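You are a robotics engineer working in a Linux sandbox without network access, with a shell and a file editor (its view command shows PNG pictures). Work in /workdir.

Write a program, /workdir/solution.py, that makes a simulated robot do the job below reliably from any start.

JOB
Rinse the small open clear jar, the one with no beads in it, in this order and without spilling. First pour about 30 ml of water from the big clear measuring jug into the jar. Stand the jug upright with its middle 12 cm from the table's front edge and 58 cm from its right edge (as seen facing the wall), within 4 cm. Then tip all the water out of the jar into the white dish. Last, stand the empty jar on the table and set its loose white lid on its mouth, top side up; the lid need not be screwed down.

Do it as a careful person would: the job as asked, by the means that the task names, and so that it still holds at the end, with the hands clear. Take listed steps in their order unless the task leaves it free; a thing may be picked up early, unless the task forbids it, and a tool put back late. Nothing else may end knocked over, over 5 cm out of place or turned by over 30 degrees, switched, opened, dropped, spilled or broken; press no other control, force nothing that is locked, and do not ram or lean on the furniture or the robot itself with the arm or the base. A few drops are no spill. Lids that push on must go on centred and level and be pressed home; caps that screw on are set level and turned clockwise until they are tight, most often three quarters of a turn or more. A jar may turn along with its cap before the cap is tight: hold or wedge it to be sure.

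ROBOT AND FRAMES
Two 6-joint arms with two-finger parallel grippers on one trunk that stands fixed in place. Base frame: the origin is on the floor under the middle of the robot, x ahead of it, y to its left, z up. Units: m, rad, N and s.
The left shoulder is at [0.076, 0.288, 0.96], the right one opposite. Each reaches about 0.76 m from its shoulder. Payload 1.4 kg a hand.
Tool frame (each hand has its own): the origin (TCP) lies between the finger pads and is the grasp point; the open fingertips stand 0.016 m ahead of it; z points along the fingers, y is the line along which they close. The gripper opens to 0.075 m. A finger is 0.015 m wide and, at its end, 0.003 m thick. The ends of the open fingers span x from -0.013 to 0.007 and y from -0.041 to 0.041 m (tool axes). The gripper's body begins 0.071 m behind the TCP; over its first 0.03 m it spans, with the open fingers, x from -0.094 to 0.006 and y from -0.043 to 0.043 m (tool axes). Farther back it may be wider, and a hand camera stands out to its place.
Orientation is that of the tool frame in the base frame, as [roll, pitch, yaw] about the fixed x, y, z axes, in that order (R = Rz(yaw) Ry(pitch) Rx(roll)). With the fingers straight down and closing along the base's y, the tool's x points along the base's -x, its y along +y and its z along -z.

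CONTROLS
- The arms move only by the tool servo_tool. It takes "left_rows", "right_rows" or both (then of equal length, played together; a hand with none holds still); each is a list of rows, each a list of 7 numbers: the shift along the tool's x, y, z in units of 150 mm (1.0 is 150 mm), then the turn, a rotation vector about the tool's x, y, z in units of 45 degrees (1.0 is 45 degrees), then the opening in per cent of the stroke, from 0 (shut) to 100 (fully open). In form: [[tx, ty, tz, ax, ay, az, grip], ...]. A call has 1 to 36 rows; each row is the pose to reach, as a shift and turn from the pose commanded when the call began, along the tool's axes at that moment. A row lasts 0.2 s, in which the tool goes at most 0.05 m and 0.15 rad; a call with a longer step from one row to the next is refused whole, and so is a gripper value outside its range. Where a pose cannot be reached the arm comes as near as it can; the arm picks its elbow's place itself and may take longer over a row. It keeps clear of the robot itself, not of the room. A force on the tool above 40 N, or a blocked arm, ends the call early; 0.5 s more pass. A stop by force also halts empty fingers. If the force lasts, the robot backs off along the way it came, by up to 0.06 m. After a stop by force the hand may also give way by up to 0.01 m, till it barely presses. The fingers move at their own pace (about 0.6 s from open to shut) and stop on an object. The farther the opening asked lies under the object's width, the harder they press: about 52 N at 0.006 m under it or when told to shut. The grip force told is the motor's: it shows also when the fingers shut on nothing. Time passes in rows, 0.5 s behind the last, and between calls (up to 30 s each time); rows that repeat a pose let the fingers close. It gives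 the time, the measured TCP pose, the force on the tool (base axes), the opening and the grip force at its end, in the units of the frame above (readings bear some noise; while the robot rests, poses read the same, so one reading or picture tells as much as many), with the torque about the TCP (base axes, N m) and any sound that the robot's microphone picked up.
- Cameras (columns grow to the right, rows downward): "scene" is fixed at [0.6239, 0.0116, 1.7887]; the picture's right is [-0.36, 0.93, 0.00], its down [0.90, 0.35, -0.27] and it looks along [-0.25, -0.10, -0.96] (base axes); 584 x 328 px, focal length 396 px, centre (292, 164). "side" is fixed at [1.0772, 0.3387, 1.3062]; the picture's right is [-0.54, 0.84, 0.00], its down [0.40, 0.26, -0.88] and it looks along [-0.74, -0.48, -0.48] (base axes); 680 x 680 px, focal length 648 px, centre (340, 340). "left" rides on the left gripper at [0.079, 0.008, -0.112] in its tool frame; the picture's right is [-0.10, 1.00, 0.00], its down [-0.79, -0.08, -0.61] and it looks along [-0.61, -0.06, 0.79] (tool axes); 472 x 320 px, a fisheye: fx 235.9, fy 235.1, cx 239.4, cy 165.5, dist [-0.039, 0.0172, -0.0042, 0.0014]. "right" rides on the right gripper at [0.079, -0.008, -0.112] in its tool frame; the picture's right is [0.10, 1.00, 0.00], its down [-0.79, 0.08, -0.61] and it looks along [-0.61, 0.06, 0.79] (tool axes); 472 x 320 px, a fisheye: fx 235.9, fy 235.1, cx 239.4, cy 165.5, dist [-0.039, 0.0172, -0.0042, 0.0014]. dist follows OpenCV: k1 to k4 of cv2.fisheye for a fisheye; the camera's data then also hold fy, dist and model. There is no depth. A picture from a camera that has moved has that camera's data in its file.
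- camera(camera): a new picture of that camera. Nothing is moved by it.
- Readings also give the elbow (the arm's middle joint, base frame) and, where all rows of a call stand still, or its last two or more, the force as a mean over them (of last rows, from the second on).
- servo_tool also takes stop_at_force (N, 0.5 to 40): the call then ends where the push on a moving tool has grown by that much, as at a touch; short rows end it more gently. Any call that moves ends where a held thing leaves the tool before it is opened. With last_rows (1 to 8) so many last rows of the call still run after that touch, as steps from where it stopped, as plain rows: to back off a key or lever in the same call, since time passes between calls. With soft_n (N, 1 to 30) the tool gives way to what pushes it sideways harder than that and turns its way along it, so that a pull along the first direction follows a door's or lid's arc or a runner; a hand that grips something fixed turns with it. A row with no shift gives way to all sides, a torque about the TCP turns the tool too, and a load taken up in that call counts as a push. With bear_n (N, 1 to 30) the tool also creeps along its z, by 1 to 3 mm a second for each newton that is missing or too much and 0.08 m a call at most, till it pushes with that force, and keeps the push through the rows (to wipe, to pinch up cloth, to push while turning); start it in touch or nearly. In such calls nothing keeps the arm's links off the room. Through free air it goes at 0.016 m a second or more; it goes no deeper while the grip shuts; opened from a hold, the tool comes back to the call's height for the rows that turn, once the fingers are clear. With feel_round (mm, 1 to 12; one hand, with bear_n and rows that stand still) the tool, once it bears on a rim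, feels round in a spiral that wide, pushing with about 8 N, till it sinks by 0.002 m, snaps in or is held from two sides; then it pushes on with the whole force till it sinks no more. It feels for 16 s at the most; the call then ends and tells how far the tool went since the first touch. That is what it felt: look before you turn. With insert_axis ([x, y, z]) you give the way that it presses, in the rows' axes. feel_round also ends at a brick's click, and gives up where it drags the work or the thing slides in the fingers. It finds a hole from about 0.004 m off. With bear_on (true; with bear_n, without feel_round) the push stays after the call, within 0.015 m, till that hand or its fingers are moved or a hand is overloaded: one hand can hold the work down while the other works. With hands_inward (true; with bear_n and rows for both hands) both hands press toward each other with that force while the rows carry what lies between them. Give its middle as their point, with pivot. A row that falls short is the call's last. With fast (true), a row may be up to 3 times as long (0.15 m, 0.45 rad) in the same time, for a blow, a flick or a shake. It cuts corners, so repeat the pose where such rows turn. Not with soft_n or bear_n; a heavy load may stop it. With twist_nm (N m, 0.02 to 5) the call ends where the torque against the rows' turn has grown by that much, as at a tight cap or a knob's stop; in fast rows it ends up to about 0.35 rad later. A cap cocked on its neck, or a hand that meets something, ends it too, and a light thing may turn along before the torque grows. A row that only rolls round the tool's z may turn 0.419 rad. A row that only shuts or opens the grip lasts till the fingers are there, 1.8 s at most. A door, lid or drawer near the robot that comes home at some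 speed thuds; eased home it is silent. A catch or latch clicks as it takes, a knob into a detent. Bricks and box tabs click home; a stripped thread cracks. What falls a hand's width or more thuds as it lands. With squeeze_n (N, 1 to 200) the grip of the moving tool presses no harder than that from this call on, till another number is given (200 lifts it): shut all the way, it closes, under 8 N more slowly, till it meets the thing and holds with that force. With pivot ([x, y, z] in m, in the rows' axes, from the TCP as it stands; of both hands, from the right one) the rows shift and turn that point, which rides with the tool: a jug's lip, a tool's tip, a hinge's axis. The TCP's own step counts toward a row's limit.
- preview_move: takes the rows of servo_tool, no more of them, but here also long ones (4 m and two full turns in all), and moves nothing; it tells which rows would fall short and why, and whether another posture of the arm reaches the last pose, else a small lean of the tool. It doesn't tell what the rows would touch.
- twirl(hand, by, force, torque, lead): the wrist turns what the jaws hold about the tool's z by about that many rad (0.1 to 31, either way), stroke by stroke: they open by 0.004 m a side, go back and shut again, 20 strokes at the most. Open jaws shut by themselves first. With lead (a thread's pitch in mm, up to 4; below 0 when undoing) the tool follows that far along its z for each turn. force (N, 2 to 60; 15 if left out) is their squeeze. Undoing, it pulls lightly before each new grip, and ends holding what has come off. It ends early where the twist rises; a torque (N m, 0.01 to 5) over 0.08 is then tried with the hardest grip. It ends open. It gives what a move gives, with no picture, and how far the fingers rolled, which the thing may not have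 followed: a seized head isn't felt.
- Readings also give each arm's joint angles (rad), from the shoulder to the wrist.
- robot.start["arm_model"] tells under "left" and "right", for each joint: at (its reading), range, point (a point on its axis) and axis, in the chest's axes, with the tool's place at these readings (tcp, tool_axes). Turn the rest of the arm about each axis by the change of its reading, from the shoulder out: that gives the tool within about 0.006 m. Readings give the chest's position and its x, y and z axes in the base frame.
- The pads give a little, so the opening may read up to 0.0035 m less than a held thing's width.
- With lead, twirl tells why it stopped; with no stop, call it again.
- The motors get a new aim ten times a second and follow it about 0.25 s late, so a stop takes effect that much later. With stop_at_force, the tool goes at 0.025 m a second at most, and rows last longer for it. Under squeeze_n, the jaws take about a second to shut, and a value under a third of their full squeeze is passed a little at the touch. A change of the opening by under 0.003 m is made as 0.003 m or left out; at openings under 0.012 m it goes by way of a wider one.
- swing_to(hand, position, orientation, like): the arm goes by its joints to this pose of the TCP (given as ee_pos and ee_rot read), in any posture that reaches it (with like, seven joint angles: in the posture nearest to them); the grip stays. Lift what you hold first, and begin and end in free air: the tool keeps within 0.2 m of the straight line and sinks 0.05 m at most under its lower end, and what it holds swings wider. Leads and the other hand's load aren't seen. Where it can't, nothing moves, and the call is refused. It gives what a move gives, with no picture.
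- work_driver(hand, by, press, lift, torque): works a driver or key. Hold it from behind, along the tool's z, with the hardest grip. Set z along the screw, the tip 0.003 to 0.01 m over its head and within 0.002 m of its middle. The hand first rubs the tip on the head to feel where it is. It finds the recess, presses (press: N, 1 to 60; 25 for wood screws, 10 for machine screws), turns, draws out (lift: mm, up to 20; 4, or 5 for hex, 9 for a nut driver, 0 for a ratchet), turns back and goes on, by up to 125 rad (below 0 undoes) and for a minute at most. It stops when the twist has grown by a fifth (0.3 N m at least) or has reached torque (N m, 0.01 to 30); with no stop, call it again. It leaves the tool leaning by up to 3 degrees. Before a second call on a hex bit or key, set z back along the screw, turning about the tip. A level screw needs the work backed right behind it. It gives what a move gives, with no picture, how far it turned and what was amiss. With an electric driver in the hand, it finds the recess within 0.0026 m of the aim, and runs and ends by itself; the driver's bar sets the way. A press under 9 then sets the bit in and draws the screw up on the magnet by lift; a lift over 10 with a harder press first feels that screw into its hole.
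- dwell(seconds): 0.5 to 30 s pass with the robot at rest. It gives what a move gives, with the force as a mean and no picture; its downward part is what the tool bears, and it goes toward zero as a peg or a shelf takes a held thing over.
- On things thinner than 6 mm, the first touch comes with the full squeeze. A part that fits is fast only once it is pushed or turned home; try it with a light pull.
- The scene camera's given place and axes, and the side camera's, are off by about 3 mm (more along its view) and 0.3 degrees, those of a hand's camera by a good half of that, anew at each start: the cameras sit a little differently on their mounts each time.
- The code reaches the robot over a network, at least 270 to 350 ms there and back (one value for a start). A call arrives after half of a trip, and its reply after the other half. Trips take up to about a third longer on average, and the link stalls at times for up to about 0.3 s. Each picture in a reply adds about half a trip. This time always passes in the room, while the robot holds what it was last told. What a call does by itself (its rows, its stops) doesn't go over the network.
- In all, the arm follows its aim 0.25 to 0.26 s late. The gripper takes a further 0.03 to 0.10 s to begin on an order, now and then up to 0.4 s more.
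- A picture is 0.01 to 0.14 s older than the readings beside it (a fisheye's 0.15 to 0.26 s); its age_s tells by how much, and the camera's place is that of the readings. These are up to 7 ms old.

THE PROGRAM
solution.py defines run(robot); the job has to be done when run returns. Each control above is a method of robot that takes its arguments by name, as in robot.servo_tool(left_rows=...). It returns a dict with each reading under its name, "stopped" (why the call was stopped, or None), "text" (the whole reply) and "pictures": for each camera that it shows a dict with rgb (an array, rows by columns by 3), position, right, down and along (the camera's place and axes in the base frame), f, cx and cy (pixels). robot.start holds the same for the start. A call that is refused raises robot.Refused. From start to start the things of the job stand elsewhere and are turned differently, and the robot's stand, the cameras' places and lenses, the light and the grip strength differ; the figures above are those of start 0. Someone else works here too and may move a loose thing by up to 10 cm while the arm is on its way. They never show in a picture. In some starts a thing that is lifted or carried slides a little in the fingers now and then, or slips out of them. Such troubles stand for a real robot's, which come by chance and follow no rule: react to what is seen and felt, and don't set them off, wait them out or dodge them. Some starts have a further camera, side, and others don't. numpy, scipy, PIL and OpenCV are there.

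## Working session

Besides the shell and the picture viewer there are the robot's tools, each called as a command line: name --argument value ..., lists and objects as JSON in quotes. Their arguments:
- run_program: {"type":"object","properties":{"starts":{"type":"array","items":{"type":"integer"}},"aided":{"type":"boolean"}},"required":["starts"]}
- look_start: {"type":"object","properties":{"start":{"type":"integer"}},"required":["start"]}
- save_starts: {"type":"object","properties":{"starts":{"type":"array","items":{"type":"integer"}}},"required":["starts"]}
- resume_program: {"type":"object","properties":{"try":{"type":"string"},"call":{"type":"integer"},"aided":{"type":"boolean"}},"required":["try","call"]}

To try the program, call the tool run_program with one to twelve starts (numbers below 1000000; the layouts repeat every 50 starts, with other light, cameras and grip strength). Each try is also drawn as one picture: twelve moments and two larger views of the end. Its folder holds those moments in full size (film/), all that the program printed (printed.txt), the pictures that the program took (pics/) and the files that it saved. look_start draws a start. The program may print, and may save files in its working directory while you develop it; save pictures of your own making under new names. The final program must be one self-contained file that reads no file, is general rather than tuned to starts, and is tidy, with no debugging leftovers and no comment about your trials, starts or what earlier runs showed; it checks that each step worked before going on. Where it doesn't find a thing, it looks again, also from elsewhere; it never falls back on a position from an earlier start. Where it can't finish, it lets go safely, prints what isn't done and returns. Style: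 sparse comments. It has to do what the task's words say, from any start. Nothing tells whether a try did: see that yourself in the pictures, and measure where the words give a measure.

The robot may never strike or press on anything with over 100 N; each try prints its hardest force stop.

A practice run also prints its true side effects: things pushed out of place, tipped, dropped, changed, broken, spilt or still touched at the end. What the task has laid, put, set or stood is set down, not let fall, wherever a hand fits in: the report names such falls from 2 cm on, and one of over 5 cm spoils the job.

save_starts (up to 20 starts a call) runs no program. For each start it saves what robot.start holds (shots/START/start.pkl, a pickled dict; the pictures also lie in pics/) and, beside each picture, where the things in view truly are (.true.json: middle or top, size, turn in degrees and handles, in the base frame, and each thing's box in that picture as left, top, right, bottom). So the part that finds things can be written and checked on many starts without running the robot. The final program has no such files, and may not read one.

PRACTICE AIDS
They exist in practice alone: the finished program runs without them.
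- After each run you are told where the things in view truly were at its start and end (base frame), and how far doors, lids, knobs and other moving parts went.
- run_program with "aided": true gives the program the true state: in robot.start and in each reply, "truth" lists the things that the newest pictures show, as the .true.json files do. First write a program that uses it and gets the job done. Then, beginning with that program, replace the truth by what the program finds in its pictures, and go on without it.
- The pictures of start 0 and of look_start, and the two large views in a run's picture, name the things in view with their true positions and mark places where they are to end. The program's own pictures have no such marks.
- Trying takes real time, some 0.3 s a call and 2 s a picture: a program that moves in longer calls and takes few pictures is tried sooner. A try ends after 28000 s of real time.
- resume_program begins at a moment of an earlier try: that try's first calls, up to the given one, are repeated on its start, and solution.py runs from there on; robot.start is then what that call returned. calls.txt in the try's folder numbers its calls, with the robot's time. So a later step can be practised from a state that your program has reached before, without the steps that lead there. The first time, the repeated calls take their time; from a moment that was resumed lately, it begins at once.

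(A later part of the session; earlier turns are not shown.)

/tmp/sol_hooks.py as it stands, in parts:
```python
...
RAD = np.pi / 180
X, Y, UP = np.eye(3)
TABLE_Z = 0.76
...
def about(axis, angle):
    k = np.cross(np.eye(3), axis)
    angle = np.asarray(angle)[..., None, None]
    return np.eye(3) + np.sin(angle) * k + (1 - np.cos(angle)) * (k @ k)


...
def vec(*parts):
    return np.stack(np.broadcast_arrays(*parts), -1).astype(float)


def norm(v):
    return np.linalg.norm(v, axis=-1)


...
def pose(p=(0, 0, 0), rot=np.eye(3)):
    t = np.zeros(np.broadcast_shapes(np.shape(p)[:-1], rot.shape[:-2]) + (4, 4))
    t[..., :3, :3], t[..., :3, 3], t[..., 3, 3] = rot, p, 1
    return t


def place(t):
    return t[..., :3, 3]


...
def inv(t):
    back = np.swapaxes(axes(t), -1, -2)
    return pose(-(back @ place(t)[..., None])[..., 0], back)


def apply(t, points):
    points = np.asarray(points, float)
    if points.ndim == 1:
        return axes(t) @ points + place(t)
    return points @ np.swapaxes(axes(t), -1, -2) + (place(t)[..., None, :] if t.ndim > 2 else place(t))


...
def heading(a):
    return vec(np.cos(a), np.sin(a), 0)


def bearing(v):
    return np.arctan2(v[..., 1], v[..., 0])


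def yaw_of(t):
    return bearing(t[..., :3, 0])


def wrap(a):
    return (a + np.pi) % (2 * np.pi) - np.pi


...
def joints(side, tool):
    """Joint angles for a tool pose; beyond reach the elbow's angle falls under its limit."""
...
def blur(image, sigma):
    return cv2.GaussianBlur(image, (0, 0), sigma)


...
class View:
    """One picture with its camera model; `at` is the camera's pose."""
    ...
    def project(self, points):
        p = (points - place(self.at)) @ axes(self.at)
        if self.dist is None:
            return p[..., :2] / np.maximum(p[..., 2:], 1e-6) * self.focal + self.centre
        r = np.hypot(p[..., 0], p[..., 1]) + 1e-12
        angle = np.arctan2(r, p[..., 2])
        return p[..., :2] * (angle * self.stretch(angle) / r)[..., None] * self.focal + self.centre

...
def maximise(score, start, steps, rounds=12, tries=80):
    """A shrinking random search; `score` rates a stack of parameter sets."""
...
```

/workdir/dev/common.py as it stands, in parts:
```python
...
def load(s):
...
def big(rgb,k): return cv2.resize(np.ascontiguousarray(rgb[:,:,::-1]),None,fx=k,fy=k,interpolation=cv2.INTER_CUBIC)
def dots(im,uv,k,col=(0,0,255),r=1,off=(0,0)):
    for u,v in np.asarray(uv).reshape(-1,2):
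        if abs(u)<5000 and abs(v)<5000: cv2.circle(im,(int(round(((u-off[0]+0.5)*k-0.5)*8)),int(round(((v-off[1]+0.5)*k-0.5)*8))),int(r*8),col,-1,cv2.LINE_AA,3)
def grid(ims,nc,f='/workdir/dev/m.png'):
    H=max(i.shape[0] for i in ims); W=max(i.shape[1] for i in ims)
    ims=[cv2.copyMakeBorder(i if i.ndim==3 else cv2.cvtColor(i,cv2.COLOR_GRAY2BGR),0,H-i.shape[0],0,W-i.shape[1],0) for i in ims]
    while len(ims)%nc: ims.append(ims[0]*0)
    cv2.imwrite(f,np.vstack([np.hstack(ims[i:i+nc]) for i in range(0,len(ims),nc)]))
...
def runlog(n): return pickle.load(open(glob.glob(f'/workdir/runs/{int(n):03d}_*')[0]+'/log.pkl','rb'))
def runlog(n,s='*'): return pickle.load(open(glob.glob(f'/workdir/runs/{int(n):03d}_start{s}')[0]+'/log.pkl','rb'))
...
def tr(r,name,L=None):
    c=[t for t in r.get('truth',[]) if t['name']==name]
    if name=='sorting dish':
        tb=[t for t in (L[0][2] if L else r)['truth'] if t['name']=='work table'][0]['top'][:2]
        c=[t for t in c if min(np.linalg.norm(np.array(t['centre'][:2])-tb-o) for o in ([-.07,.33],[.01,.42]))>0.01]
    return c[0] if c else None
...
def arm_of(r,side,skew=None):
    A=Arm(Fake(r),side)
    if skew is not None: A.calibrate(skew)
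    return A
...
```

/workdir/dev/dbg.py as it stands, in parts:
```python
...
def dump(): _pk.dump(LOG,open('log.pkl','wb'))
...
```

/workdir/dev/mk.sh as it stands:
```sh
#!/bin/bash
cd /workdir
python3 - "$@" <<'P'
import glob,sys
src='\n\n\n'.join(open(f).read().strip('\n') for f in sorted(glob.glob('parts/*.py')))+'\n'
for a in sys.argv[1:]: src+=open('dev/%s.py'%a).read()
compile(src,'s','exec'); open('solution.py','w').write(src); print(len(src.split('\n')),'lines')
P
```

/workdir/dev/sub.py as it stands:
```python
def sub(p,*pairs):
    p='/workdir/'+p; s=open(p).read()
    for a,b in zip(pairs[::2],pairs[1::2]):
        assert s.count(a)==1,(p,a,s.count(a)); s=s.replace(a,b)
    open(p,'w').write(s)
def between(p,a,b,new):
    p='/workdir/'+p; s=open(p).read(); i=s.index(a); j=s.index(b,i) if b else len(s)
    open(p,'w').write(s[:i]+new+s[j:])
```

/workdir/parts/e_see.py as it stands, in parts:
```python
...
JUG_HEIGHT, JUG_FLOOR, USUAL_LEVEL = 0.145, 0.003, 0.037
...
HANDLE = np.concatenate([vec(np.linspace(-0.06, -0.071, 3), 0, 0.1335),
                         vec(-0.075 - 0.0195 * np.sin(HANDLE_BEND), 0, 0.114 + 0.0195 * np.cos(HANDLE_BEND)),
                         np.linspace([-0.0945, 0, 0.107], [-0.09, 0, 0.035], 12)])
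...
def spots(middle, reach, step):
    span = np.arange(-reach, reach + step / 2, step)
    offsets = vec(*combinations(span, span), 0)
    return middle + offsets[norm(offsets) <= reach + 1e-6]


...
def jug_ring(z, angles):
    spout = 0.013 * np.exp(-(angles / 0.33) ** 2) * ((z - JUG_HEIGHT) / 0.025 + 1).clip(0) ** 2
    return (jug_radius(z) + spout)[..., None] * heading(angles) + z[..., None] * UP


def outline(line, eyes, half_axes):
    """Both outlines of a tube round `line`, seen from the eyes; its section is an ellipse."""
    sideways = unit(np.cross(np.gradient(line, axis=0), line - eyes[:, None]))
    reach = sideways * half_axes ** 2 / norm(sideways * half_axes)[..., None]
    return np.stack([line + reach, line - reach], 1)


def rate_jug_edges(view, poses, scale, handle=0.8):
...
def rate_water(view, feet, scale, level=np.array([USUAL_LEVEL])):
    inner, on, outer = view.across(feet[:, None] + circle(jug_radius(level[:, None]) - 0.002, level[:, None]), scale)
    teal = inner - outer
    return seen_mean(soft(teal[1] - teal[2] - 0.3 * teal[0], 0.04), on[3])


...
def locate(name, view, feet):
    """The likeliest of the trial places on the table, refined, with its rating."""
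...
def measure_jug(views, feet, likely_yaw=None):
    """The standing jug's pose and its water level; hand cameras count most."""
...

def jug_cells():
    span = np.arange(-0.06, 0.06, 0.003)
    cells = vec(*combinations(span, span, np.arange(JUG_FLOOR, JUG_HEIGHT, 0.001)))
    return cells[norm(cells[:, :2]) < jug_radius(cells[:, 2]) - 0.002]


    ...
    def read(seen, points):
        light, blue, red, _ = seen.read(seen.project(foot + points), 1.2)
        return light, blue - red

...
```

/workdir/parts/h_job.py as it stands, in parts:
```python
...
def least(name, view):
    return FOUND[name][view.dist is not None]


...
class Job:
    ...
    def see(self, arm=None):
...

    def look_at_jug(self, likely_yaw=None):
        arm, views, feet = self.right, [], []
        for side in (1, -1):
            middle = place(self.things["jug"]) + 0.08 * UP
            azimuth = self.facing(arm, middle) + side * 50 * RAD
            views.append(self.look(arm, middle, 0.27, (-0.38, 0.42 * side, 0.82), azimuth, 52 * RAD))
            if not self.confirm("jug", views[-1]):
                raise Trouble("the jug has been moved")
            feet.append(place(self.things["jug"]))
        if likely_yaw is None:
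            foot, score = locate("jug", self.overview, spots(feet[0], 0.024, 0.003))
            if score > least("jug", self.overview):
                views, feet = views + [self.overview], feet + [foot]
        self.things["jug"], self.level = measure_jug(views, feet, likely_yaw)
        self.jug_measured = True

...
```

View /workdir/dev/m.png

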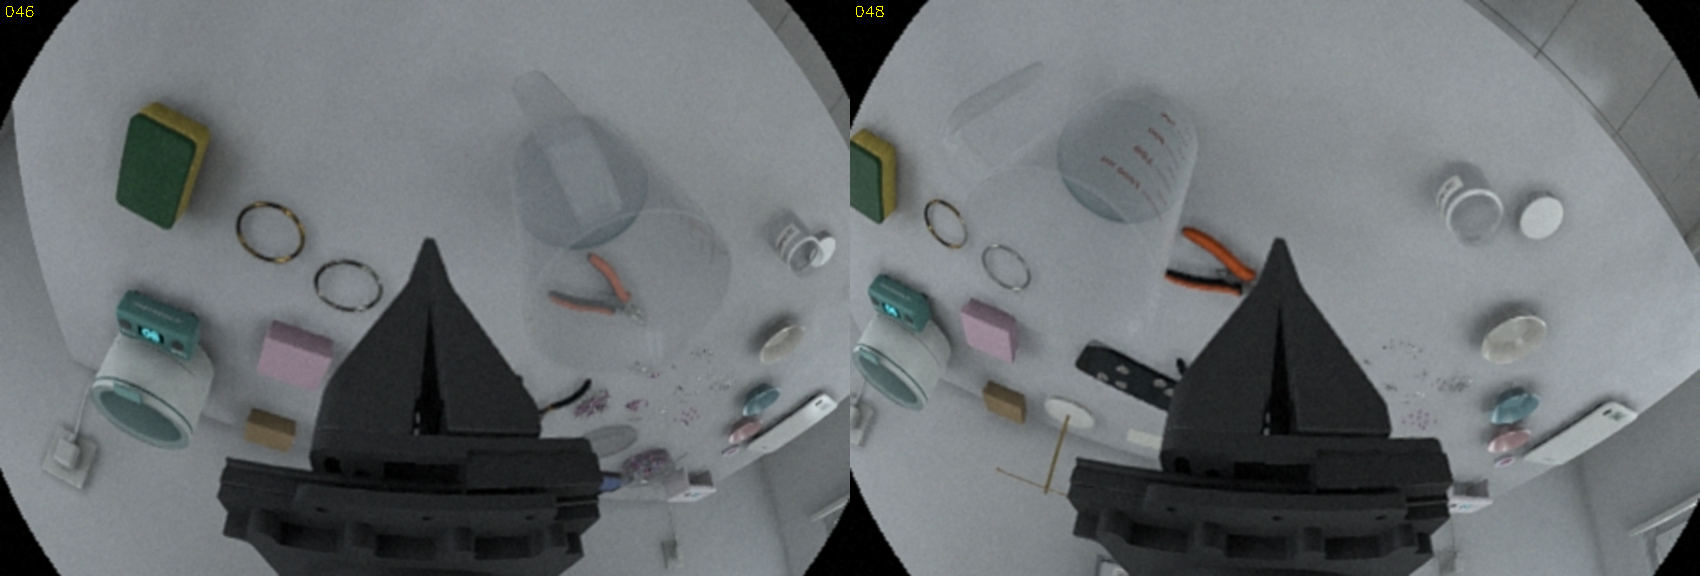

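run_program --starts '[308]' --aided true

```text
start 308: the program ran to its end; ended at 111 s after 36 calls; force stops 0; side effects: none; picture: runs/052_start308/film.png
truly, at the start (base frame, m): water jug middle [0.518, -0.148, 0.832], turned 3.0 degrees; spare bead jar middle [0.422, 0.116, 0.789], turned 17.0 degrees; work table top [0.7, 0.1, 0.76], turned -90.0 degrees; sorting dish middle [0.524, 0.293, 0.772], turned 7.0 degrees; jar lid middle [0.4, 0.2, 0.766], turned -90.0 degrees; sponge middle [0.63, -0.43, 0.776]; brass bangle middle [0.67, -0.32, 0.762], turned -90.0 degrees; steel bangle middle [0.7, -0.235, 0.762], turned -90.0 degrees; round-nose pliers handle middle [0.582, -0.005, 0.766], turned to -0.0 degrees (shut 0.0, open 15.0); round-nose pliers middle [0.607, -0.001, 0.766], turned -90.0 degrees; gift box lid middle [0.82, -0.26, 0.781], turned -90.0 degrees; gift box middle [0.82, -0.26, 0.773], turned -90.0 degrees
truly, at the end (base frame, m): water jug middle [0.5, -0.133, 0.832], turned -121.0 degrees; spare bead jar middle [0.422, 0.116, 0.789], turned 17.0 degrees; work table top [0.7, 0.1, 0.76], turned -90.0 degrees; sorting dish middle [0.524, 0.293, 0.772], turned 7.0 degrees; jar lid middle [0.4, 0.2, 0.766], turned -90.0 degrees
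truly, parts that move: round-nose pliers handle turns from 0 (shut) to 15 (open) degrees: -0 at the start, -0 to -0 on the way, -0 at the end; cleaner time key slides from 0 (shut) to 2 (open) mm: -0 at the start, -0 to -0 on the way, -0 at the end; cleaner start key slides from 0 (shut) to 2 (open) mm: -0 at the start, -0 to -0 on the way, -0 at the end; bead drop turns from -125 (shut) to 125 (open) degrees: -101.1 at the start, -101.1 to -101.1 on the way, -101.1 at the end
Done.
```

```bash
cd /workdir && cat runs/052_start308/log.txt | cut -c1-170; grep -h " jug \[" runs/04[125]_*/log.txt runs/03[0-9]_*/log.txt | grep -o "yaw [-0-9.]*" | awk '{print $2}' | sort -n | tr '\n' ' '
```

```text
14 t33 survey {'jar': [1.0, -10.0, 0.0], 'lid': [2.0, -10.0, 0.0], 'dish': [2.0, -10.0, -1.0], 'jug': [4.0, -11.0, 2.0]}
14 t33 skew [-0.4 -1.5  1.8] [ 1.7 -1.4  1.7] edges 0.302 -0.653
16 t41 confirm jug True 0.62/0.62 [ 0.6 -2.2  0.3]
18 t45 confirm jug True 0.62/0.62 [-0.1  2.  -3.7]
18 t45 jug [ 1.5  0.7 -0.6] yaw -1.5 level 0.0326 onset 63.4
19 t52 == end move_jar
22 t64 reach jug track [-0.3  1.2  1.3]
25 t69 lift jug right w 0.0046 weight 5.9 track [1.2 1.8 1.5]
31 t93 set_down [ 505.  -118.1  758.9]
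33 t99 confirm jug True 0.59/0.59 [ 1.1  1.7 -2. ]
35 t103 confirm jug True 0.63/0.63 [ 1.4  2.5 -4.7]
35 t103 jug [-0.5  2.3  0.3] yaw -0.7 level 0.0351 onset 62.2
35 t103 == end turn_jug
-7.0 -3.3 -2.8 -2.6 -2.6 -2.2 -2.2 -2.1 -1.9 -1.9 -1.8 -1.7 -1.3 -1.3 -1.2 -1.2 -1.2 -1.2 -1.1 -1.1 -1.1 -1.0 -1.0 -1.0 -1.0 -1.0 -0.9 -0.9 -0.9 -0.8 -0.8 -0.7 -0.7 -0.7 -0.7 -0.7 -0.6 -0.6 -0.6 -0.6 -0.6 -0.6 -0.5 -0.5 -0.5 -0.5 -0.5 -0.5 -0.5 -0.5 -0.4 -0.4 -0.4 -0.4 -0.4 -0.4 -0.4 -0.3 -0.3 -0.3 -0.3 -0.3 -0.2 -0.2 -0.2 -0.2 -0.2 -0.2 -0.2 -0.2 -0.1 -0.1 -0.1 -0.1 -0.1 -0.1 -0.1 -0.1 -0.1 -0.0 -0.0 -0.0 -0.0 0.0 0.0 0.1 0.1 0.1 0.1 0.1 0.1 0.2 0.2 0.2 0.2 0.2 0.2 0.2 0.3 0.3 0.4 0.4 0.4 0.4 0.4 0.4 0.4 0.4 0.5 0.5 0.5 0.5 0.5 0.5 0.5 0.5 0.6 0.6 0.6 0.6 0.6 0.6 0.6 0.7 0.7 0.8 0.8 0.9 0.9 0.9 0.9 1.0 1.0 1.0 1.0 1.0 1.0 1.1 1.2 1.2 1.4 1.4 1.4 1.7 1.8 2.0 2.0 2.5 2.5 2.6 2.8 3.8 
```

```bash
cd /workdir && sed -n 1,150p parts/c_arm.py; cat runs/049_start308/pics/046_right.json
```

```text
# --------------------------------------------------------------------- arm

STIFFNESS = np.array([80.0, 80.0, 80.0, 16.0, 15.0, 15.0])
FRICTION = np.array([0.2, 0.5, 0.28, 0.26, 0.22, 0.25]) * RAD
PLAY = np.array([0.22, 0, 0, 0, 0, 0]) * RAD

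# Balls that cover each thing, in its own frame.
AROUND = np.arange(8) * np.pi / 4
LOADS = {None: np.zeros((0, 4)),
         "jug": np.concatenate([vec(0.04 * np.cos(AROUND), 0.04 * np.sin(AROUND), 0.011, 0.012),
                                vec(0.049 * np.cos(AROUND), 0.049 * np.sin(AROUND), 0.136, 0.01),
                                [[0, 0, 0.06, 0.054], [0, 0, 0.095, 0.056], [0.064, 0, 0.139, 0.008]]]),
         "jar": np.concatenate([vec(0.015 * np.cos(AROUND), 0.015 * np.sin(AROUND), 0.007, 0.008),
                                [[0, 0, 0.035, 0.024]]]),
         "lid": vec(0.016 * np.cos(AROUND), 0.016 * np.sin(AROUND), 0.006, 0.007)}


def load_balls(name, held):
    return np.hstack([apply(held, LOADS[name][:, :3]), LOADS[name][:, 3:]])


def resampled(path, marks, at):
    return vec(*[np.interp(at, marks, angle) for angle in path.T])


class Arm:
    """Follows joint paths, leading the command by the joints' sag and friction."""

    def __init__(self, robot, side):
        self.robot, self.side = robot, side
        self.calibrate(np.zeros(6))
        self.q = None
        self.take(robot.start)
        self.command, self.goal = self.q.copy(), self.q.copy()
        self.bias, self.drag = np.zeros(6), np.zeros(6)
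        self.opening = self.width
        self.holds, self.held, self.held_width, self.weight = None, np.eye(4), 0.0, 0.0

    def take(self, reply):
        rot = Rotation.from_euler("xyz", reply[self.side + "_ee_rot"]).as_matrix()
        self.reading = pose(reply[self.side + "_ee_pos"], rot)
        q = joints(self.side, self.reading)
        self.q = q if self.q is None else np.clip(self.q, q - PLAY, q + PLAY)
        self.width = reply[self.side + "_gripper_width"]

    def calibrate(self, skew):
        """The wrist joints are skewed against their readings; the TCP reads true for a hand that points down."""
        down = joints(self.side, pose(BASES[self.side] + 0.3 * X, DOWN))
        self.skew, self.offset = skew, place(chain(self.side, down)[0]) - place(chain(self.side, down + skew)[0])

    def pose_at(self, q):
        return shifted(chain(self.side, q + self.skew)[0], self.offset)

    def solve(self, tool):
        return joints(self.side, shifted(tool, -self.offset)) - self.skew

    @property
    def tool(self):
        return self.pose_at(self.q)

    @property
    def target(self):
        return self.pose_at(self.goal)

    @property
    def load(self):
        return load_balls(self.holds, self.held)

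    def balls(self, q, opening=None, load=None):
        half = (self.width if opening is None else opening) / 2
        finger = FINGER_BALLS + [0, half, 0, 0]
        own = np.concatenate([finger, finger * [1, -1, 1, 1], HAND_BALLS, self.load if load is None else load])
        _, points, pins = chain(self.side, q)
        elbow, pitch, wrist = (points[..., joint, :] for joint in (2, 3, 4))
        links = [wrist + 0.062 * pins[..., 4, :]] + [pitch + share * (elbow - pitch) for share in np.linspace(0, 1, 5)]
        centres = np.concatenate([apply(self.pose_at(q), own[:, :3]), np.stack(links, -2)], -2)
        return centres, np.r_[own[:, 3], [0.04] * len(links)]

    def sag(self, q):
        tool, points, pins = chain(self.side, q)
        torque = np.cross(apply(tool @ self.held, 0.045 * UP)[..., None, :] - points, UP)
        return (torque * pins).sum(-1) / STIFFNESS

    def send(self, commands, **options):
        steps = inv(chain(self.side, self.command)[0]) @ chain(self.side, np.array(commands))[0]
        grip = np.full((len(steps), 1), min(100.0, 100 * self.opening / STROKE))
        rows = np.hstack([place(steps) / 0.15, turn_of(axes(steps)) / (np.pi / 4), grip])
        reply = self.robot.servo_tool(**{self.side + "_rows": rows.tolist()}, **options)
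        self.take(reply)
        self.command = commands[-1]
        fault = reply["stopped"] or ("out of reach" if "out of reach" in reply["text"] else None)
        if self.holds and (self.width < 0.6 * self.held_width or "left the tool" in (fault or "")):
            fault, self.holds, self.weight = "it lost the " + self.holds, None, 0.0
        if fault:
            self.start_over(list(reply[self.side + "_joint angles"]))
            raise Trouble("the %s arm stopped: %s" % (self.side, fault))

    def start_over(self, angles):
        """A stop leaves the commanded pose unknown, so it is given anew as an absolute one."""
        self.goal, self.bias = self.q.copy(), np.zeros(6)
        self.command = np.clip(self.q + self.weight * self.sag(self.q), LOW + 0.004, HIGH - 0.004)
        tool = chain(self.side, self.command)[0]
        position, orientation = place(tool).tolist(), Rotation.from_matrix(axes(tool)).as_euler("xyz").tolist()
        try:
            self.take(self.robot.swing_to(hand=self.side, position=position, orientation=orientation, like=angles))
        except self.robot.Refused:
            self.command = self.goal

    def follow(self, path, weights=None, learn=0.3, **options):
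        weights = np.full(len(path), self.weight) if weights is None else weights
        previous, commands = self.goal, []
        for q, weight in zip(path, weights):
            moving = np.abs(q - previous) > 0.04 * RAD
            self.drag = np.where(moving, np.sign(q - previous), self.drag)
            previous = np.where(moving, q, previous)
            lead = weight * self.sag(q) + self.bias + self.drag * (FRICTION + PLAY)
            commands.append(np.clip(q + lead, LOW + 0.004, HIGH - 0.004))
        self.goal, self.weight = path[-1], weights[-1]
        self.send(commands, **options)
        self.bias = self.bias + learn * np.clip(self.goal - self.q, -2 * RAD, 2 * RAD)

    def run(self, path, speed, **options):
        """Goes along a joint path from the present goal, easing in and out."""
        path = resampled(np.concatenate([[self.goal], path]), np.arange(len(path) + 1), np.linspace(0, len(path), 300))
        tools = self.pose_at(path)
        turns = norm(turn_of(axes(inv(tools[:-1]) @ tools[1:])))
        way = np.r_[0, np.cumsum(np.maximum(norm(np.diff(place(tools), axis=0)), 0.36 * turns) + 1e-7)]
        rows = int(1.5 * way[-1] / (0.2 * speed)) + 2
        calls = -(-rows // 36)
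        t = np.linspace(0, 1, -(-rows // calls) + 1)[1:]
        for call in range(calls):
            at = (call + t * t * (3 - 2 * t)) / calls * way[-1]
            self.follow(resampled(path, way, at), **options)

    def line(self, start, end, pivot=(0, 0, 0)):
        return self.solve(between(start, end, np.linspace(0, 1, 16), pivot))

    def move(self, tool, speed=0.08, pivot=(0, 0, 0), **options):
        self.run(self.line(self.target, tool, pivot), speed, **options)

    def rise(self, height, speed=0.08, **options):
        self.move(shifted(self.target, UP * height), speed, **options)

    def bear(self, weight):
        """Takes a weight over from the table, or hands it back."""
        self.follow([self.goal] * 8, np.linspace(self.weight, weight, 9)[1:], learn=0)

    def weigh(self):
        sag = self.sag(self.q)
        self.weight += float(np.clip(sag @ (self.goal - self.q) / (sag @ sag), -2, 2))
{"position": [0.4164, -0.2798, 1.0426], "right": [-0.4091, 0.9125, 0.0031], "down": [0.6192, 0.275, 0.7355], "along": [0.6704, 0.3029, -0.6774], "f": 235.9, "cx": 239.4, "cy": 165.5, "fy": 235.1, "dist": [-0.039, 0.0172, -0.0042, 0.0014], "model": "fisheye", "age_s": 0.191}
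```

```bash
cd /workdir && cat > dev/yaw1.py <<'P'
exec(open('/workdir/dev/common.py').read())
L=runlog(52,308); V=[]
for i,n in ((33,'046'),(35,'048')):
    ref=L[i]; last=[l for l in L[:i] if 'right_ee_pos' in l[2]][-1][2]
    A=arm_of(last,'right',ref[3]['arms']['right']['skew']); v=View(ref[2]['pictures']['right'],A)
    p=json.load(open(f'/workdir/runs/049_start308/pics/{n}_right.json')); p['rgb']=cv2.imread(f'/workdir/runs/049_start308/pics/{n}_right.png')[:,:,::-1].copy()
    A.reading=View(p).at@inv(v.mount); A.q=joints('right',A.reading)
    V.append(View(p,A))
true_yaw=58*RAD; foot=vec(0.498,-0.135,0.76)+0.0145*heading(true_yaw)
if __name__=='__main__':
    feet=[locate('jug',v,spots(foot,0.024,0.003))[0] for v in V]; print(foot,feet)
    for ly in (None,55*RAD,60*RAD,65*RAD,70*RAD):
        P,l=measure_jug(V,feet,ly); print(ly,place(P),yaw_of(P)/RAD,l)
    ims=[]
    for v,f in zip(V,feet):
        def rate(view, x, scale, handle):
            edges = rate_jug_edges(view, pose(x[:, :3], about(UP, x[:, 4])), scale, handle)
            return edges + 0.7 * rate_water(view, x[:, :3], scale, x[:, 3]) - 0.02 * ((x[:, 2] - TABLE_Z) / 0.005) ** 2
        best=np.r_[f,USUAL_LEVEL,0]
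        for scale in (2.0,1.0): best,_=maximise(lambda x: rate(v,x,scale,0),best,np.array([0.002, 0.002, 0.001, 0.003, 0]) * scale,10,60)
        yaws=np.arange(40,100,3)*RAD
        print(best,'\n',rate_jug_edges(v,pose(best[:3],about(UP,yaws)),1.5).round(2))
        g=np.uint8(((v.light-blur(v.light,12))*900+128).clip(0,255)); im=big(np.dstack([g]*3),3)
        for yw,c in ((58,(0,255,0)),(78,(0,0,255))):
            P=pose(best[:3],about(UP,yw*RAD)); eyes=apply(inv(P),place(v.at))[None]
            dots(im,v.project(apply(P,outline(HANDLE,eyes,np.array([0.005,0.0105,0.005]))[0])),3,c,1.5)
        dots(im,v.project(apply(P,jug_ring(np.array(JUG_HEIGHT),np.linspace(-np.pi,np.pi,60)))),3,(255,0,0),1.5)
        u=v.project(foot+0.08*UP)*3; x0=int(max(0,u[0]-400)); ims.append(im[0:700,x0:x0+800])
    grid(ims,2)
P
python3 dev/yaw1.py
```

```text
[ 0.5057 -0.1227  0.76  ] [array([ 0.5055, -0.1242,  0.7592]), array([ 0.5063, -0.1176,  0.7561])]
None [ 0.5074 -0.1211  0.7591] 72.86512047838421 0.033159602965924864
0.9599310885968813 [ 0.5074 -0.1211  0.7591] 72.86512047838421 0.033159602965924864
1.0471975511965976 [ 0.5074 -0.1211  0.7591] 72.86512047838421 0.033159602965924864
1.1344640137963142 [ 0.5074 -0.1211  0.7591] 72.86512047838421 0.033159602965924864
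1.2217304763960306 [ 0.5074 -0.1211  0.7591] 72.86512047838421 0.033159602965924864
[ 0.5073 -0.1221  0.7596  0.0332  0.    ] 
 [0.63 0.73 0.62 0.59 0.64 0.61 0.88 0.58 0.6  0.6  0.61 0.7  0.62 0.64 0.59 0.62 0.61 0.63 0.62 0.63]
[ 0.5072 -0.1158  0.7604  0.0324  0.    ] 
 [0.49 0.57 0.56 0.58 0.57 0.54 0.49 0.44 0.4  0.47 0.58 0.59 0.46 0.45 0.39 0.41 0.43 0.43 0.47 0.5 ]
```

View /workdir/dev/m.png

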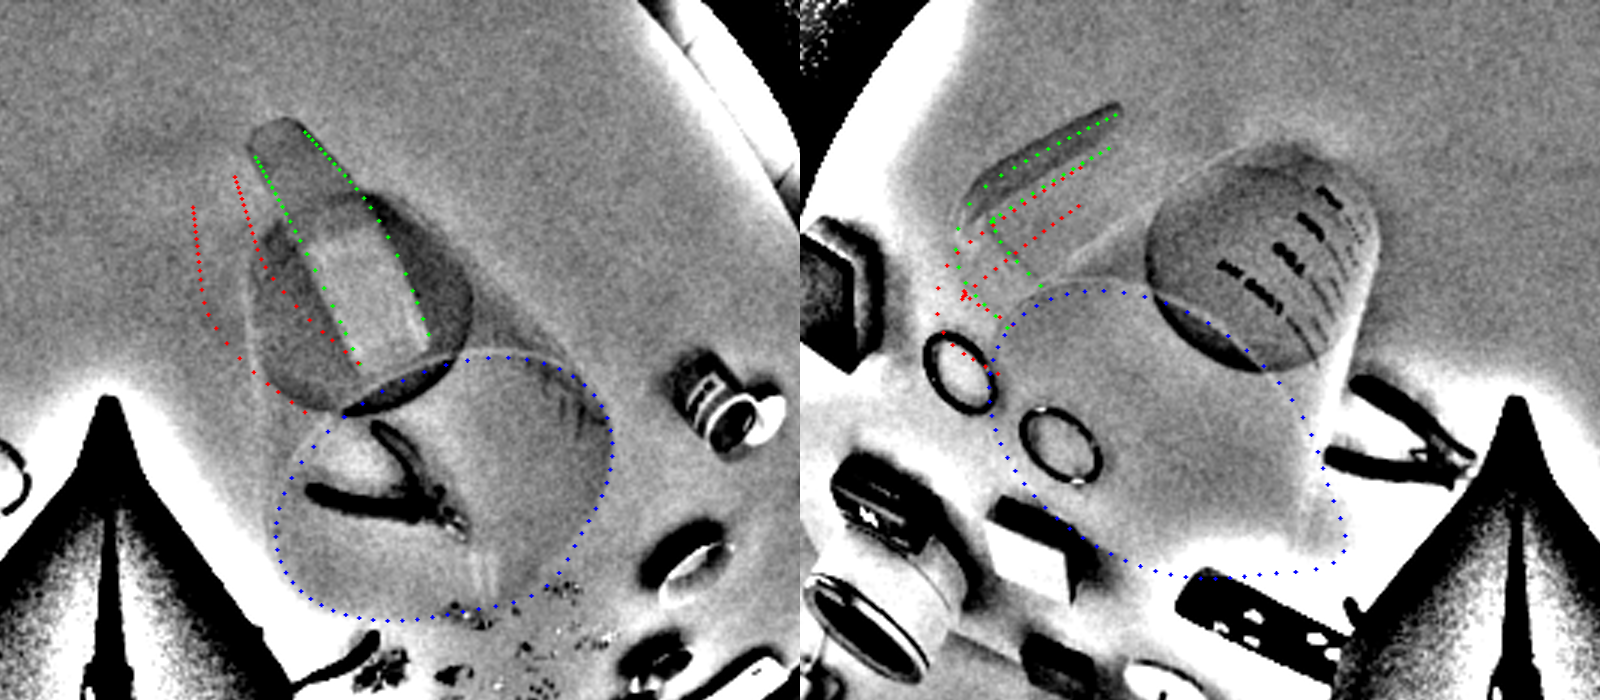

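```bash
cd /workdir && nproc && cat > dev/yaw2.py <<'P'
exec(open('/workdir/dev/common.py').read())
import multiprocessing as mp
def cases():
    out=[]
    for f in sorted(glob.glob('/workdir/runs/0[345]*/log.pkl')):
        try: L=pickle.load(open(f,'rb'))
        except Exception: continue
        if 'truth' not in L[0][2]: continue
        idx=[i for i,l in enumerate(L) if l[0]=='camera' and 'look_at_jug' in l[3].get('where','') and 'right' in l[2]['pictures']]
        for a,b in zip(idx,idx[1:]):
            if b-a>3: continue
            t=tr(L[b][2],'water jug'); t0=tr(L[a][2],'water jug')
            if not t or not t0 or np.abs(np.subtract(t['centre'],t0['centre'])).max()>0.002: continue
            vs=[]
            for i in (a,b):
                last=[l for l in L[:i] if 'right_ee_pos' in l[2]][-1][2]
                vs.append((L[i][2]['pictures']['right'],{k:last[k] for k in last if k.startswith('right_')},L[i][3]['arms']['right']['skew']))
            yaw=t['yaw']*RAD+np.pi
            out.append((f.split('/')[3]+':%d'%a,vs,np.r_[t['centre'][:2],0.76]+0.0145*heading(yaw),yaw,'turn_jug' in L[a][3]['where']))
    return out
if not os.path.exists('/workdir/dev/yawcases.pkl'): pickle.dump(cases(),open('/workdir/dev/yawcases.pkl','wb'))
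C=pickle.load(open('/workdir/dev/yawcases.pkl','rb'))
def build(c,bad):
    V=[]; rng=np.random.default_rng(1)
    for p,last,skew in c[1]:
        p=dict(p)
        if bad:
            im=blur(p['rgb'].astype(np.float32),bad[0]); im=im+blur(rng.normal(size=im.shape[:2]).astype(np.float32),0.6)[...,None]*bad[1]
            p['rgb']=im.clip(0,255).astype(np.uint8)
        V.append(View(p,arm_of(last,'right',skew+(np.r_[0,0,0,rng.normal(size=3)*bad[2]*RAD] if bad else 0))))
    return V
def one(a):
    c,bad=a; V=build(c,bad)
    feet=[locate('jug',v,spots(c[2],0.024,0.003))[0] for v in V]
    P,l=measure_jug(V,feet,c[3]+0.1)
    return wrap(yaw_of(P)-c[3])/RAD,norm((place(P)-c[2])[:2])*1e3
if __name__=='__main__':
    if len(sys.argv)>1: exec(open(sys.argv[1]).read())
    print(len(C))
    for bad in (None,(0.9,5,0.5)):
        with mp.Pool(os.cpu_count()) as pool: R=np.array(pool.map(one,[(c,bad) for c in C]))
        print(bad,'yaw rms %.2f pos %.1f'%(np.sqrt(np.mean(R[:,0].clip(-5,5)**2)),R[:,1].mean()),[(c[0],round(r[0])) for c,r in zip(C,R) if abs(r[0])>4.5])
P
export OMP_NUM_THREADS=1; time python3 dev/yaw2.py
```

```text
2
159
None yaw rms 1.25 pos 3.4 [('037_start38:15', 11), ('037_start48:41', -5), ('045_start142:16', -18)]
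(0.9, 5, 0.5) yaw rms 1.98 pos 4.0 [('030_start10:16', -16), ('030_start17:16', 7), ('031_start10:16', -16), ('031_start12:17', -6), ('031_start12:34', 19), ('034_start35:44', 5), ('038_start98:41', 5), ('040_start106:43', 12), ('040_start110:16', -8), ('041_start124:42', 7), ('042_start134:15', -7), ('045_start142:16', -18), ('045_start184:16', -8)]
real	0m50.085s
user	1m25.566s
sys	0m2.158s
```

```bash
cd /workdir && cat > dev/yv1.py <<'P'
def measure_jug(views, feet, likely_yaw=None):
    """The standing jug's pose and its water level; hand cameras count most."""
    def rate(view, x, scale, handle):
        edges = rate_jug_edges(view, pose(x[:, :3], about(UP, x[:, 4])), scale, handle)
        return edges + 0.7 * rate_water(view, x[:, :3], scale, x[:, 3]) - 0.02 * ((x[:, 2] - TABLE_Z) / 0.005) ** 2

    yaws = np.arange(-180, 180, 1.5) * RAD
    prior = 0 * yaws if likely_yaw is None else 0.3 * np.cos(yaws - likely_yaw)
    votes, bodies, options = prior, [], []
    for view, foot in zip(views, feet):
        best = np.r_[foot, USUAL_LEVEL, 0]
        for scale in (2.0, 1.0):
            steps = np.array([0.002, 0.002, 0.001, 0.003, 0]) * scale
            best, _ = maximise(lambda x: rate(view, x, scale, 0), best, steps, 10, 60)
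        ratings = rate_jug_edges(view, pose(best[:3], about(UP, yaws)), 1.5)
        votes = votes + np.max([np.roll(ratings, by) for by in (-1, 0, 1)], 0) + 0.2 * ratings
        bodies.append(best[:4])
    for _ in range(4):
        top, steps = np.argmax(votes), [0.0015, 0.0015, 0.001, 0.002, 0.04]
        votes[np.abs(wrap(yaws - yaws[top])) < 7 * RAD] = -1
        fits, scores = zip(*[maximise(lambda x: rate(view, x, 1.0, 0.8), np.r_[body, yaws[top]], steps)
                             for view, body in zip(views, bodies)])
        options.append((sum(scores) + prior[top], fits))
    best = np.average(max(options, key=lambda o: o[0])[1], 0, [0.01 if view.dist is None else 1 for view in views])
    return pose(best[:3], about(UP, best[4])), best[3]
P
export OMP_NUM_THREADS=1; time python3 dev/yaw2.py dev/yv1.py; python3 - <<'P'
__name__='x'
exec(open('/workdir/dev/yaw1.py').read()); exec(open('/workdir/dev/yv1.py').read())
feet=[locate('jug',v,spots(foot,0.024,0.003))[0] for v in V]
import time; t=time.time()
P,l=measure_jug(V,feet,1.0); print(place(P),yaw_of(P)/RAD,l,time.time()-t)
P
```

```text
159
None yaw rms 1.27 pos 3.4 [('037_start38:15', 9), ('037_start38:32', 6), ('037_start48:41', -7)]
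(0.9, 5, 0.5) yaw rms 1.81 pos 4.0 [('031_start12:17', -6), ('031_start26:16', 5), ('037_start38:32', 6), ('038_start98:41', 5), ('042_start134:15', -7), ('045_start139:16', 8), ('045_start142:16', 7), ('045_start184:16', 5)]
[ 0.5059 -0.1214  0.7601] 57.468904716879244 0.0346597566783609 0.33428239822387695
real	1m12.515s
user	2m22.226s
sys	0m0.531s
```

```bash
cd /workdir && python3 - <<'P'
s=open('/workdir/dev/yv1.py').read()
s=s.replace("""    best = np.average(max(options, key=lambda o: o[0])[1], 0, [0.01 if view.dist is None else 1 for view in views])
    return pose(best[:3], about(UP, best[4])), best[3]
""","""    fits = np.array(max(options, key=lambda option: option[0])[1])
    weights = np.array([0.01 if view.dist is None else 1 for view in views])
    end_on = np.cos(bearing(np.array([place(view.at) for view in views]) - fits[:, :3]) - fits[:, 4]) ** 2 + 0.05
    best = np.average(fits, 0, weights)
    if DEBUG: print(fits[:,4]/RAD, end_on)
    return pose(best[:3], about(UP, np.average(fits[:, 4], 0, weights * end_on))), best[3]
DEBUG=0
""")
open('/workdir/dev/yv2.py','w').write(s)
P
export OMP_NUM_THREADS=1; time python3 dev/yaw2.py dev/yv2.py; python3 - <<'P'
__name__='x'
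exec(open('/workdir/dev/yaw2.py').read()); exec(open('/workdir/dev/yv2.py').read()); DEBUG=1
for c in C:
    if c[0] in ('037_start38:15','037_start38:32','037_start48:41','042_start134:15','045_start142:16'): print(c[0],wrap(c[3])/RAD,one((c,None)))
P
```

```text
159
None yaw rms 1.11 pos 3.4 [('037_start38:15', 13), ('037_start38:32', 7)]
(0.9, 5, 0.5) yaw rms 1.71 pos 4.0 [('030_start12:17', -5), ('031_start12:17', -7), ('037_start38:32', 6), ('042_start129:15', -5), ('042_start134:15', -6), ('045_start139:16', 12), ('045_start142:16', 7)]
[-71.3018 -60.2994] [0.1534 0.8511]
037_start38:15 -75.00000000000001 (13.020676673403301, 5.321573343621219)
[11.0748 -0.4985] [0.8816 0.7448]
037_start38:32 -0.9999999999999378 (6.774735676664287, 5.020601932929111)
[105.5825 118.1247] [0.1131 0.5727]
037_start48:41 119.00000000000003 (-2.943770128820318, 4.712170266338551)
[-138.9604 -135.0987] [1.0056 0.0566]
042_start134:15 -137.99999999999997 (-0.7547736716599929, 3.6365747594695246)
[28.6491 33.8746] [0.8985 0.4754]
045_start142:16 29.99999999999999 (0.45719694583623, 6.726888988054422)
real	1m8.725s
user	2m14.607s
sys	0m0.507s
```

```bash
cd /workdir && python3 - <<'P'
s=open('/workdir/dev/yv1.py').read()
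s=s.replace("""        fits, scores = zip(*[maximise(lambda x: rate(view, x, 1.0, 0.8), np.r_[body, yaws[top]], steps)
                             for view, body in zip(views, bodies)])""","""        fits, scores = zip(*[maximise(lambda x: rate(view, x, 1.0, 0.8) - 12 * (x[:, 4] - yaws[top]) ** 2,
                                      np.r_[body, yaws[top]], steps) for view, body in zip(views, bodies)])""").replace("0.002, 0.04]","0.002, 0.025]").replace("range(4)","range(5)").replace("< 7 * RAD","< 5 * RAD")
open('/workdir/dev/yv3.py','w').write(s)
P
export OMP_NUM_THREADS=1; time python3 dev/yaw2.py dev/yv3.py
```

```text
159
None yaw rms 0.97 pos 3.4 []
(0.9, 5, 0.5) yaw rms 1.68 pos 3.9 [('030_start17:16', 7), ('031_start25:15', 16), ('037_start47:15', -8), ('038_start98:41', 5), ('042_start134:15', -6), ('045_start142:16', 8), ('045_start184:16', -8)]
real	1m21.574s
user	2m40.030s
sys	0m0.555s
```

```bash
cd /workdir && python3 - <<'P'
exec(open('/workdir/dev/common.py').read())
E=[]
for f in sorted(glob.glob('/workdir/runs/0[345]*/log.pkl')):
    L=pickle.load(open(f,'rb'))
    if 'truth' not in L[0][2]: continue
    idx=[i for i,l in enumerate(L) if l[0]=='camera' and 'turn_jug/look_at_jug' in l[3].get('where','')]
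    for a in idx[::2]:
        t=tr(L[a][2],'water jug')
        if t: E.append(round(wrap(yaw_of(L[a][3]['things']['jug'])-t['yaw']*RAD-np.pi)/RAD))
print(sorted(E))
P
```

```text
[-14, -13, -13, -12, -12, -10, -8, -7, -5, -5, -4, -3, -3, -2, -2, -2, -2, -1, -1, -1, 0, 0, 0, 0, 1, 1, 1, 1, 1, 2, 2, 2, 2, 3, 3, 3, 3, 3, 4, 5, 6, 8, 8, 9, 9, 9, 10, 11, 12, 12, 12, 12, 12, 13, 13, 13, 13, 15, 15, 15, 15, 15, 16, 16, 16]
```

```bash
cd /workdir && python3 - <<'P'
exec(open('/workdir/dev/sub.py').read())
between('parts/e_see.py','def measure_jug(','def jug_cells(','''def measure_jug(views, feet, likely_yaw=None):
    """The standing jug's pose and its water level; hand cameras count most."""
    def rate(view, x, scale, handle):
        edges = rate_jug_edges(view, pose(x[:, :3], about(UP, x[:, 4])), scale, handle)
        return edges + 0.7 * rate_water(view, x[:, :3], scale, x[:, 3]) - 0.02 * ((x[:, 2] - TABLE_Z) / 0.005) ** 2

    yaws = np.arange(-180, 180, 1.5) * RAD
    prior = 0 * yaws if likely_yaw is None else 0.3 * np.cos(yaws - likely_yaw)
    votes, bodies, options = prior, [], []
    for view, foot in zip(views, feet):
        best = np.r_[foot, USUAL_LEVEL, 0]
        for scale in (2.0, 1.0):
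            steps = np.array([0.002, 0.002, 0.001, 0.003, 0]) * scale
            best, _ = maximise(lambda x: rate(view, x, scale, 0), best, steps, 10, 60)
        ratings = rate_jug_edges(view, pose(best[:3], about(UP, yaws)), 1.5)
        votes = votes + np.max([np.roll(ratings, by) for by in (-1, 0, 1)], 0) + 0.2 * ratings
        bodies.append(best[:4])
    # One edge of the handle is easily taken for the other, so several turns are fitted and compared.
    for _ in range(5):
        top, steps = np.argmax(votes), [0.0015, 0.0015, 0.001, 0.002, 0.025]
        votes[np.abs(wrap(yaws - yaws[top])) < 5 * RAD] = -1
        fits, scores = zip(*[maximise(lambda x: rate(view, x, 1.0, 0.8) - 12 * (x[:, 4] - yaws[top]) ** 2,
                                      np.r_[body, yaws[top]], steps) for view, body in zip(views, bodies)])
        options.append((sum(scores) + prior[top], fits))
    weights = [0.01 if view.dist is None else 1 for view in views]
    best = np.average(max(options, key=lambda option: option[0])[1], 0, weights)
    return pose(best[:3], about(UP, best[4])), best[3]


''')
sub('parts/h_job.py','''        if likely_yaw is None:
            foot, score = locate("jug", self.overview, spots(feet[0], 0.024, 0.003))
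            if score > least("jug", self.overview):
                views, feet = views + [self.overview], feet + [foot]
''','''        above = self.overview if likely_yaw is None else self.see()
        foot, score = locate("jug", above, spots(feet[0], 0.024, 0.003))
        if score > least("jug", above):
            views, feet = views + [above], feet + [foot]
''')
P
cat > dev/yaw3.py <<'P'
# scene-only yaw and with scene added
exec(open('/workdir/dev/yaw2.py').read().split("if __name__")[0])
S={}
def scene(c):
    run,a=c[0].split(':'); 
    if run not in S: S.clear(); S[run]=pickle.load(open(f'/workdir/runs/{run}/log.pkl','rb'))
    L=S[run]; best=None
    for i,l in enumerate(L):
        if l[0]=='camera' and 'scene' in l[2]['pictures']:
            t=tr(l[2],'water jug')
            if t and t['tilt']==0 and abs(wrap(t['yaw']*RAD+np.pi-c[3]))<0.02 and norm(np.array(t['centre'][:2])+0.0145*heading(c[3])[:2]-c[2][:2])<0.002:
                if best is None or abs(i-int(a))<abs(best-int(a)): best=i
    return None if best is None else L[best][2]['pictures']['scene']
def two(a):
    c,sc,bad=a; V=build(c,bad); s=View(sc)
    feet=[locate('jug',v,spots(c[2],0.024,0.003))[0] for v in V+[s]]
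    P,l=measure_jug(V+[s],feet,c[3]+0.1); Q=measure_jug([s],feet[2:])[0]
    return wrap(yaw_of(P)-c[3])/RAD,wrap(yaw_of(Q)-c[3])/RAD
A=[(c,scene(c)) for c in C]; A=[a for a in A if a[1]]; print(len(A))
for bad in (None,(0.9,5,0.5)):
    with mp.Pool(2) as pool: R=np.array(pool.map(two,[(*a,bad) for a in A]))
    print(bad,'rms %.2f'%np.sqrt(np.mean(R[:,0].clip(-5,5)**2)),[(a[0][0],round(r[0])) for a,r in zip(A,R) if abs(r[0])>4.5],'scene alone',[round(r) for r in R[:,1] if abs(r)>8])
P
export OMP_NUM_THREADS=1; time python3 dev/yaw3.py
```

```text
158
None rms 0.92 [] scene alone [136, -163, 13, 90, 17, -30]
(0.9, 5, 0.5) rms 1.44 [('031_start12:17', -5), ('038_start98:41', 5), ('042_start134:15', -6), ('045_start184:16', 5)] scene alone [136, -163, 13, 90, 17, -30]
real	2m24.538s
user	4m40.899s
sys	0m1.646s
```

```bash
cd /workdir && bash dev/mk.sh; export OMP_NUM_THREADS=1; timeout 500 python3 dev/dry.py 33 34 2>&1 | tail -4; awk 'length>120' solution.py | wc -l; tail -20 solution.py
```

```text
1603 lines
33 t330 p50 cpu4 jarl rim jug jarl lid []
34 t294 p48 cpu7 rim jug jarl lid []
0
def run(robot):
    job = Job(robot)
    steps = [(job.prepare, "finding the table"),
             (job.fill, "pouring 30 ml into the jar"),
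             (job.stand_jug, "standing the jug at its place"),
             (job.empty, "emptying the jar into the dish"),
             (job.cap, "setting the lid on the jar"),
             (job.check_jug, "checking that the jug is still at its place")]
    while steps and job.failures <= TRIES + 1:
        try:
            if job.failures:
                job.recover()
            if job.failures >= TRIES:
                break
            steps[0][0]()
            steps, job.failures = steps[1:], 0
        except (Trouble, robot.Refused) as trouble:
            print("While %s: %s." % (steps[0][1], trouble))
            job.failures += 1
    print("Not done: %s." % "; ".join(what for _, what in steps) if steps else "Done.")
```

run_program --starts '[355]'

```text
start 355: the simulator could not run this start; take another
```

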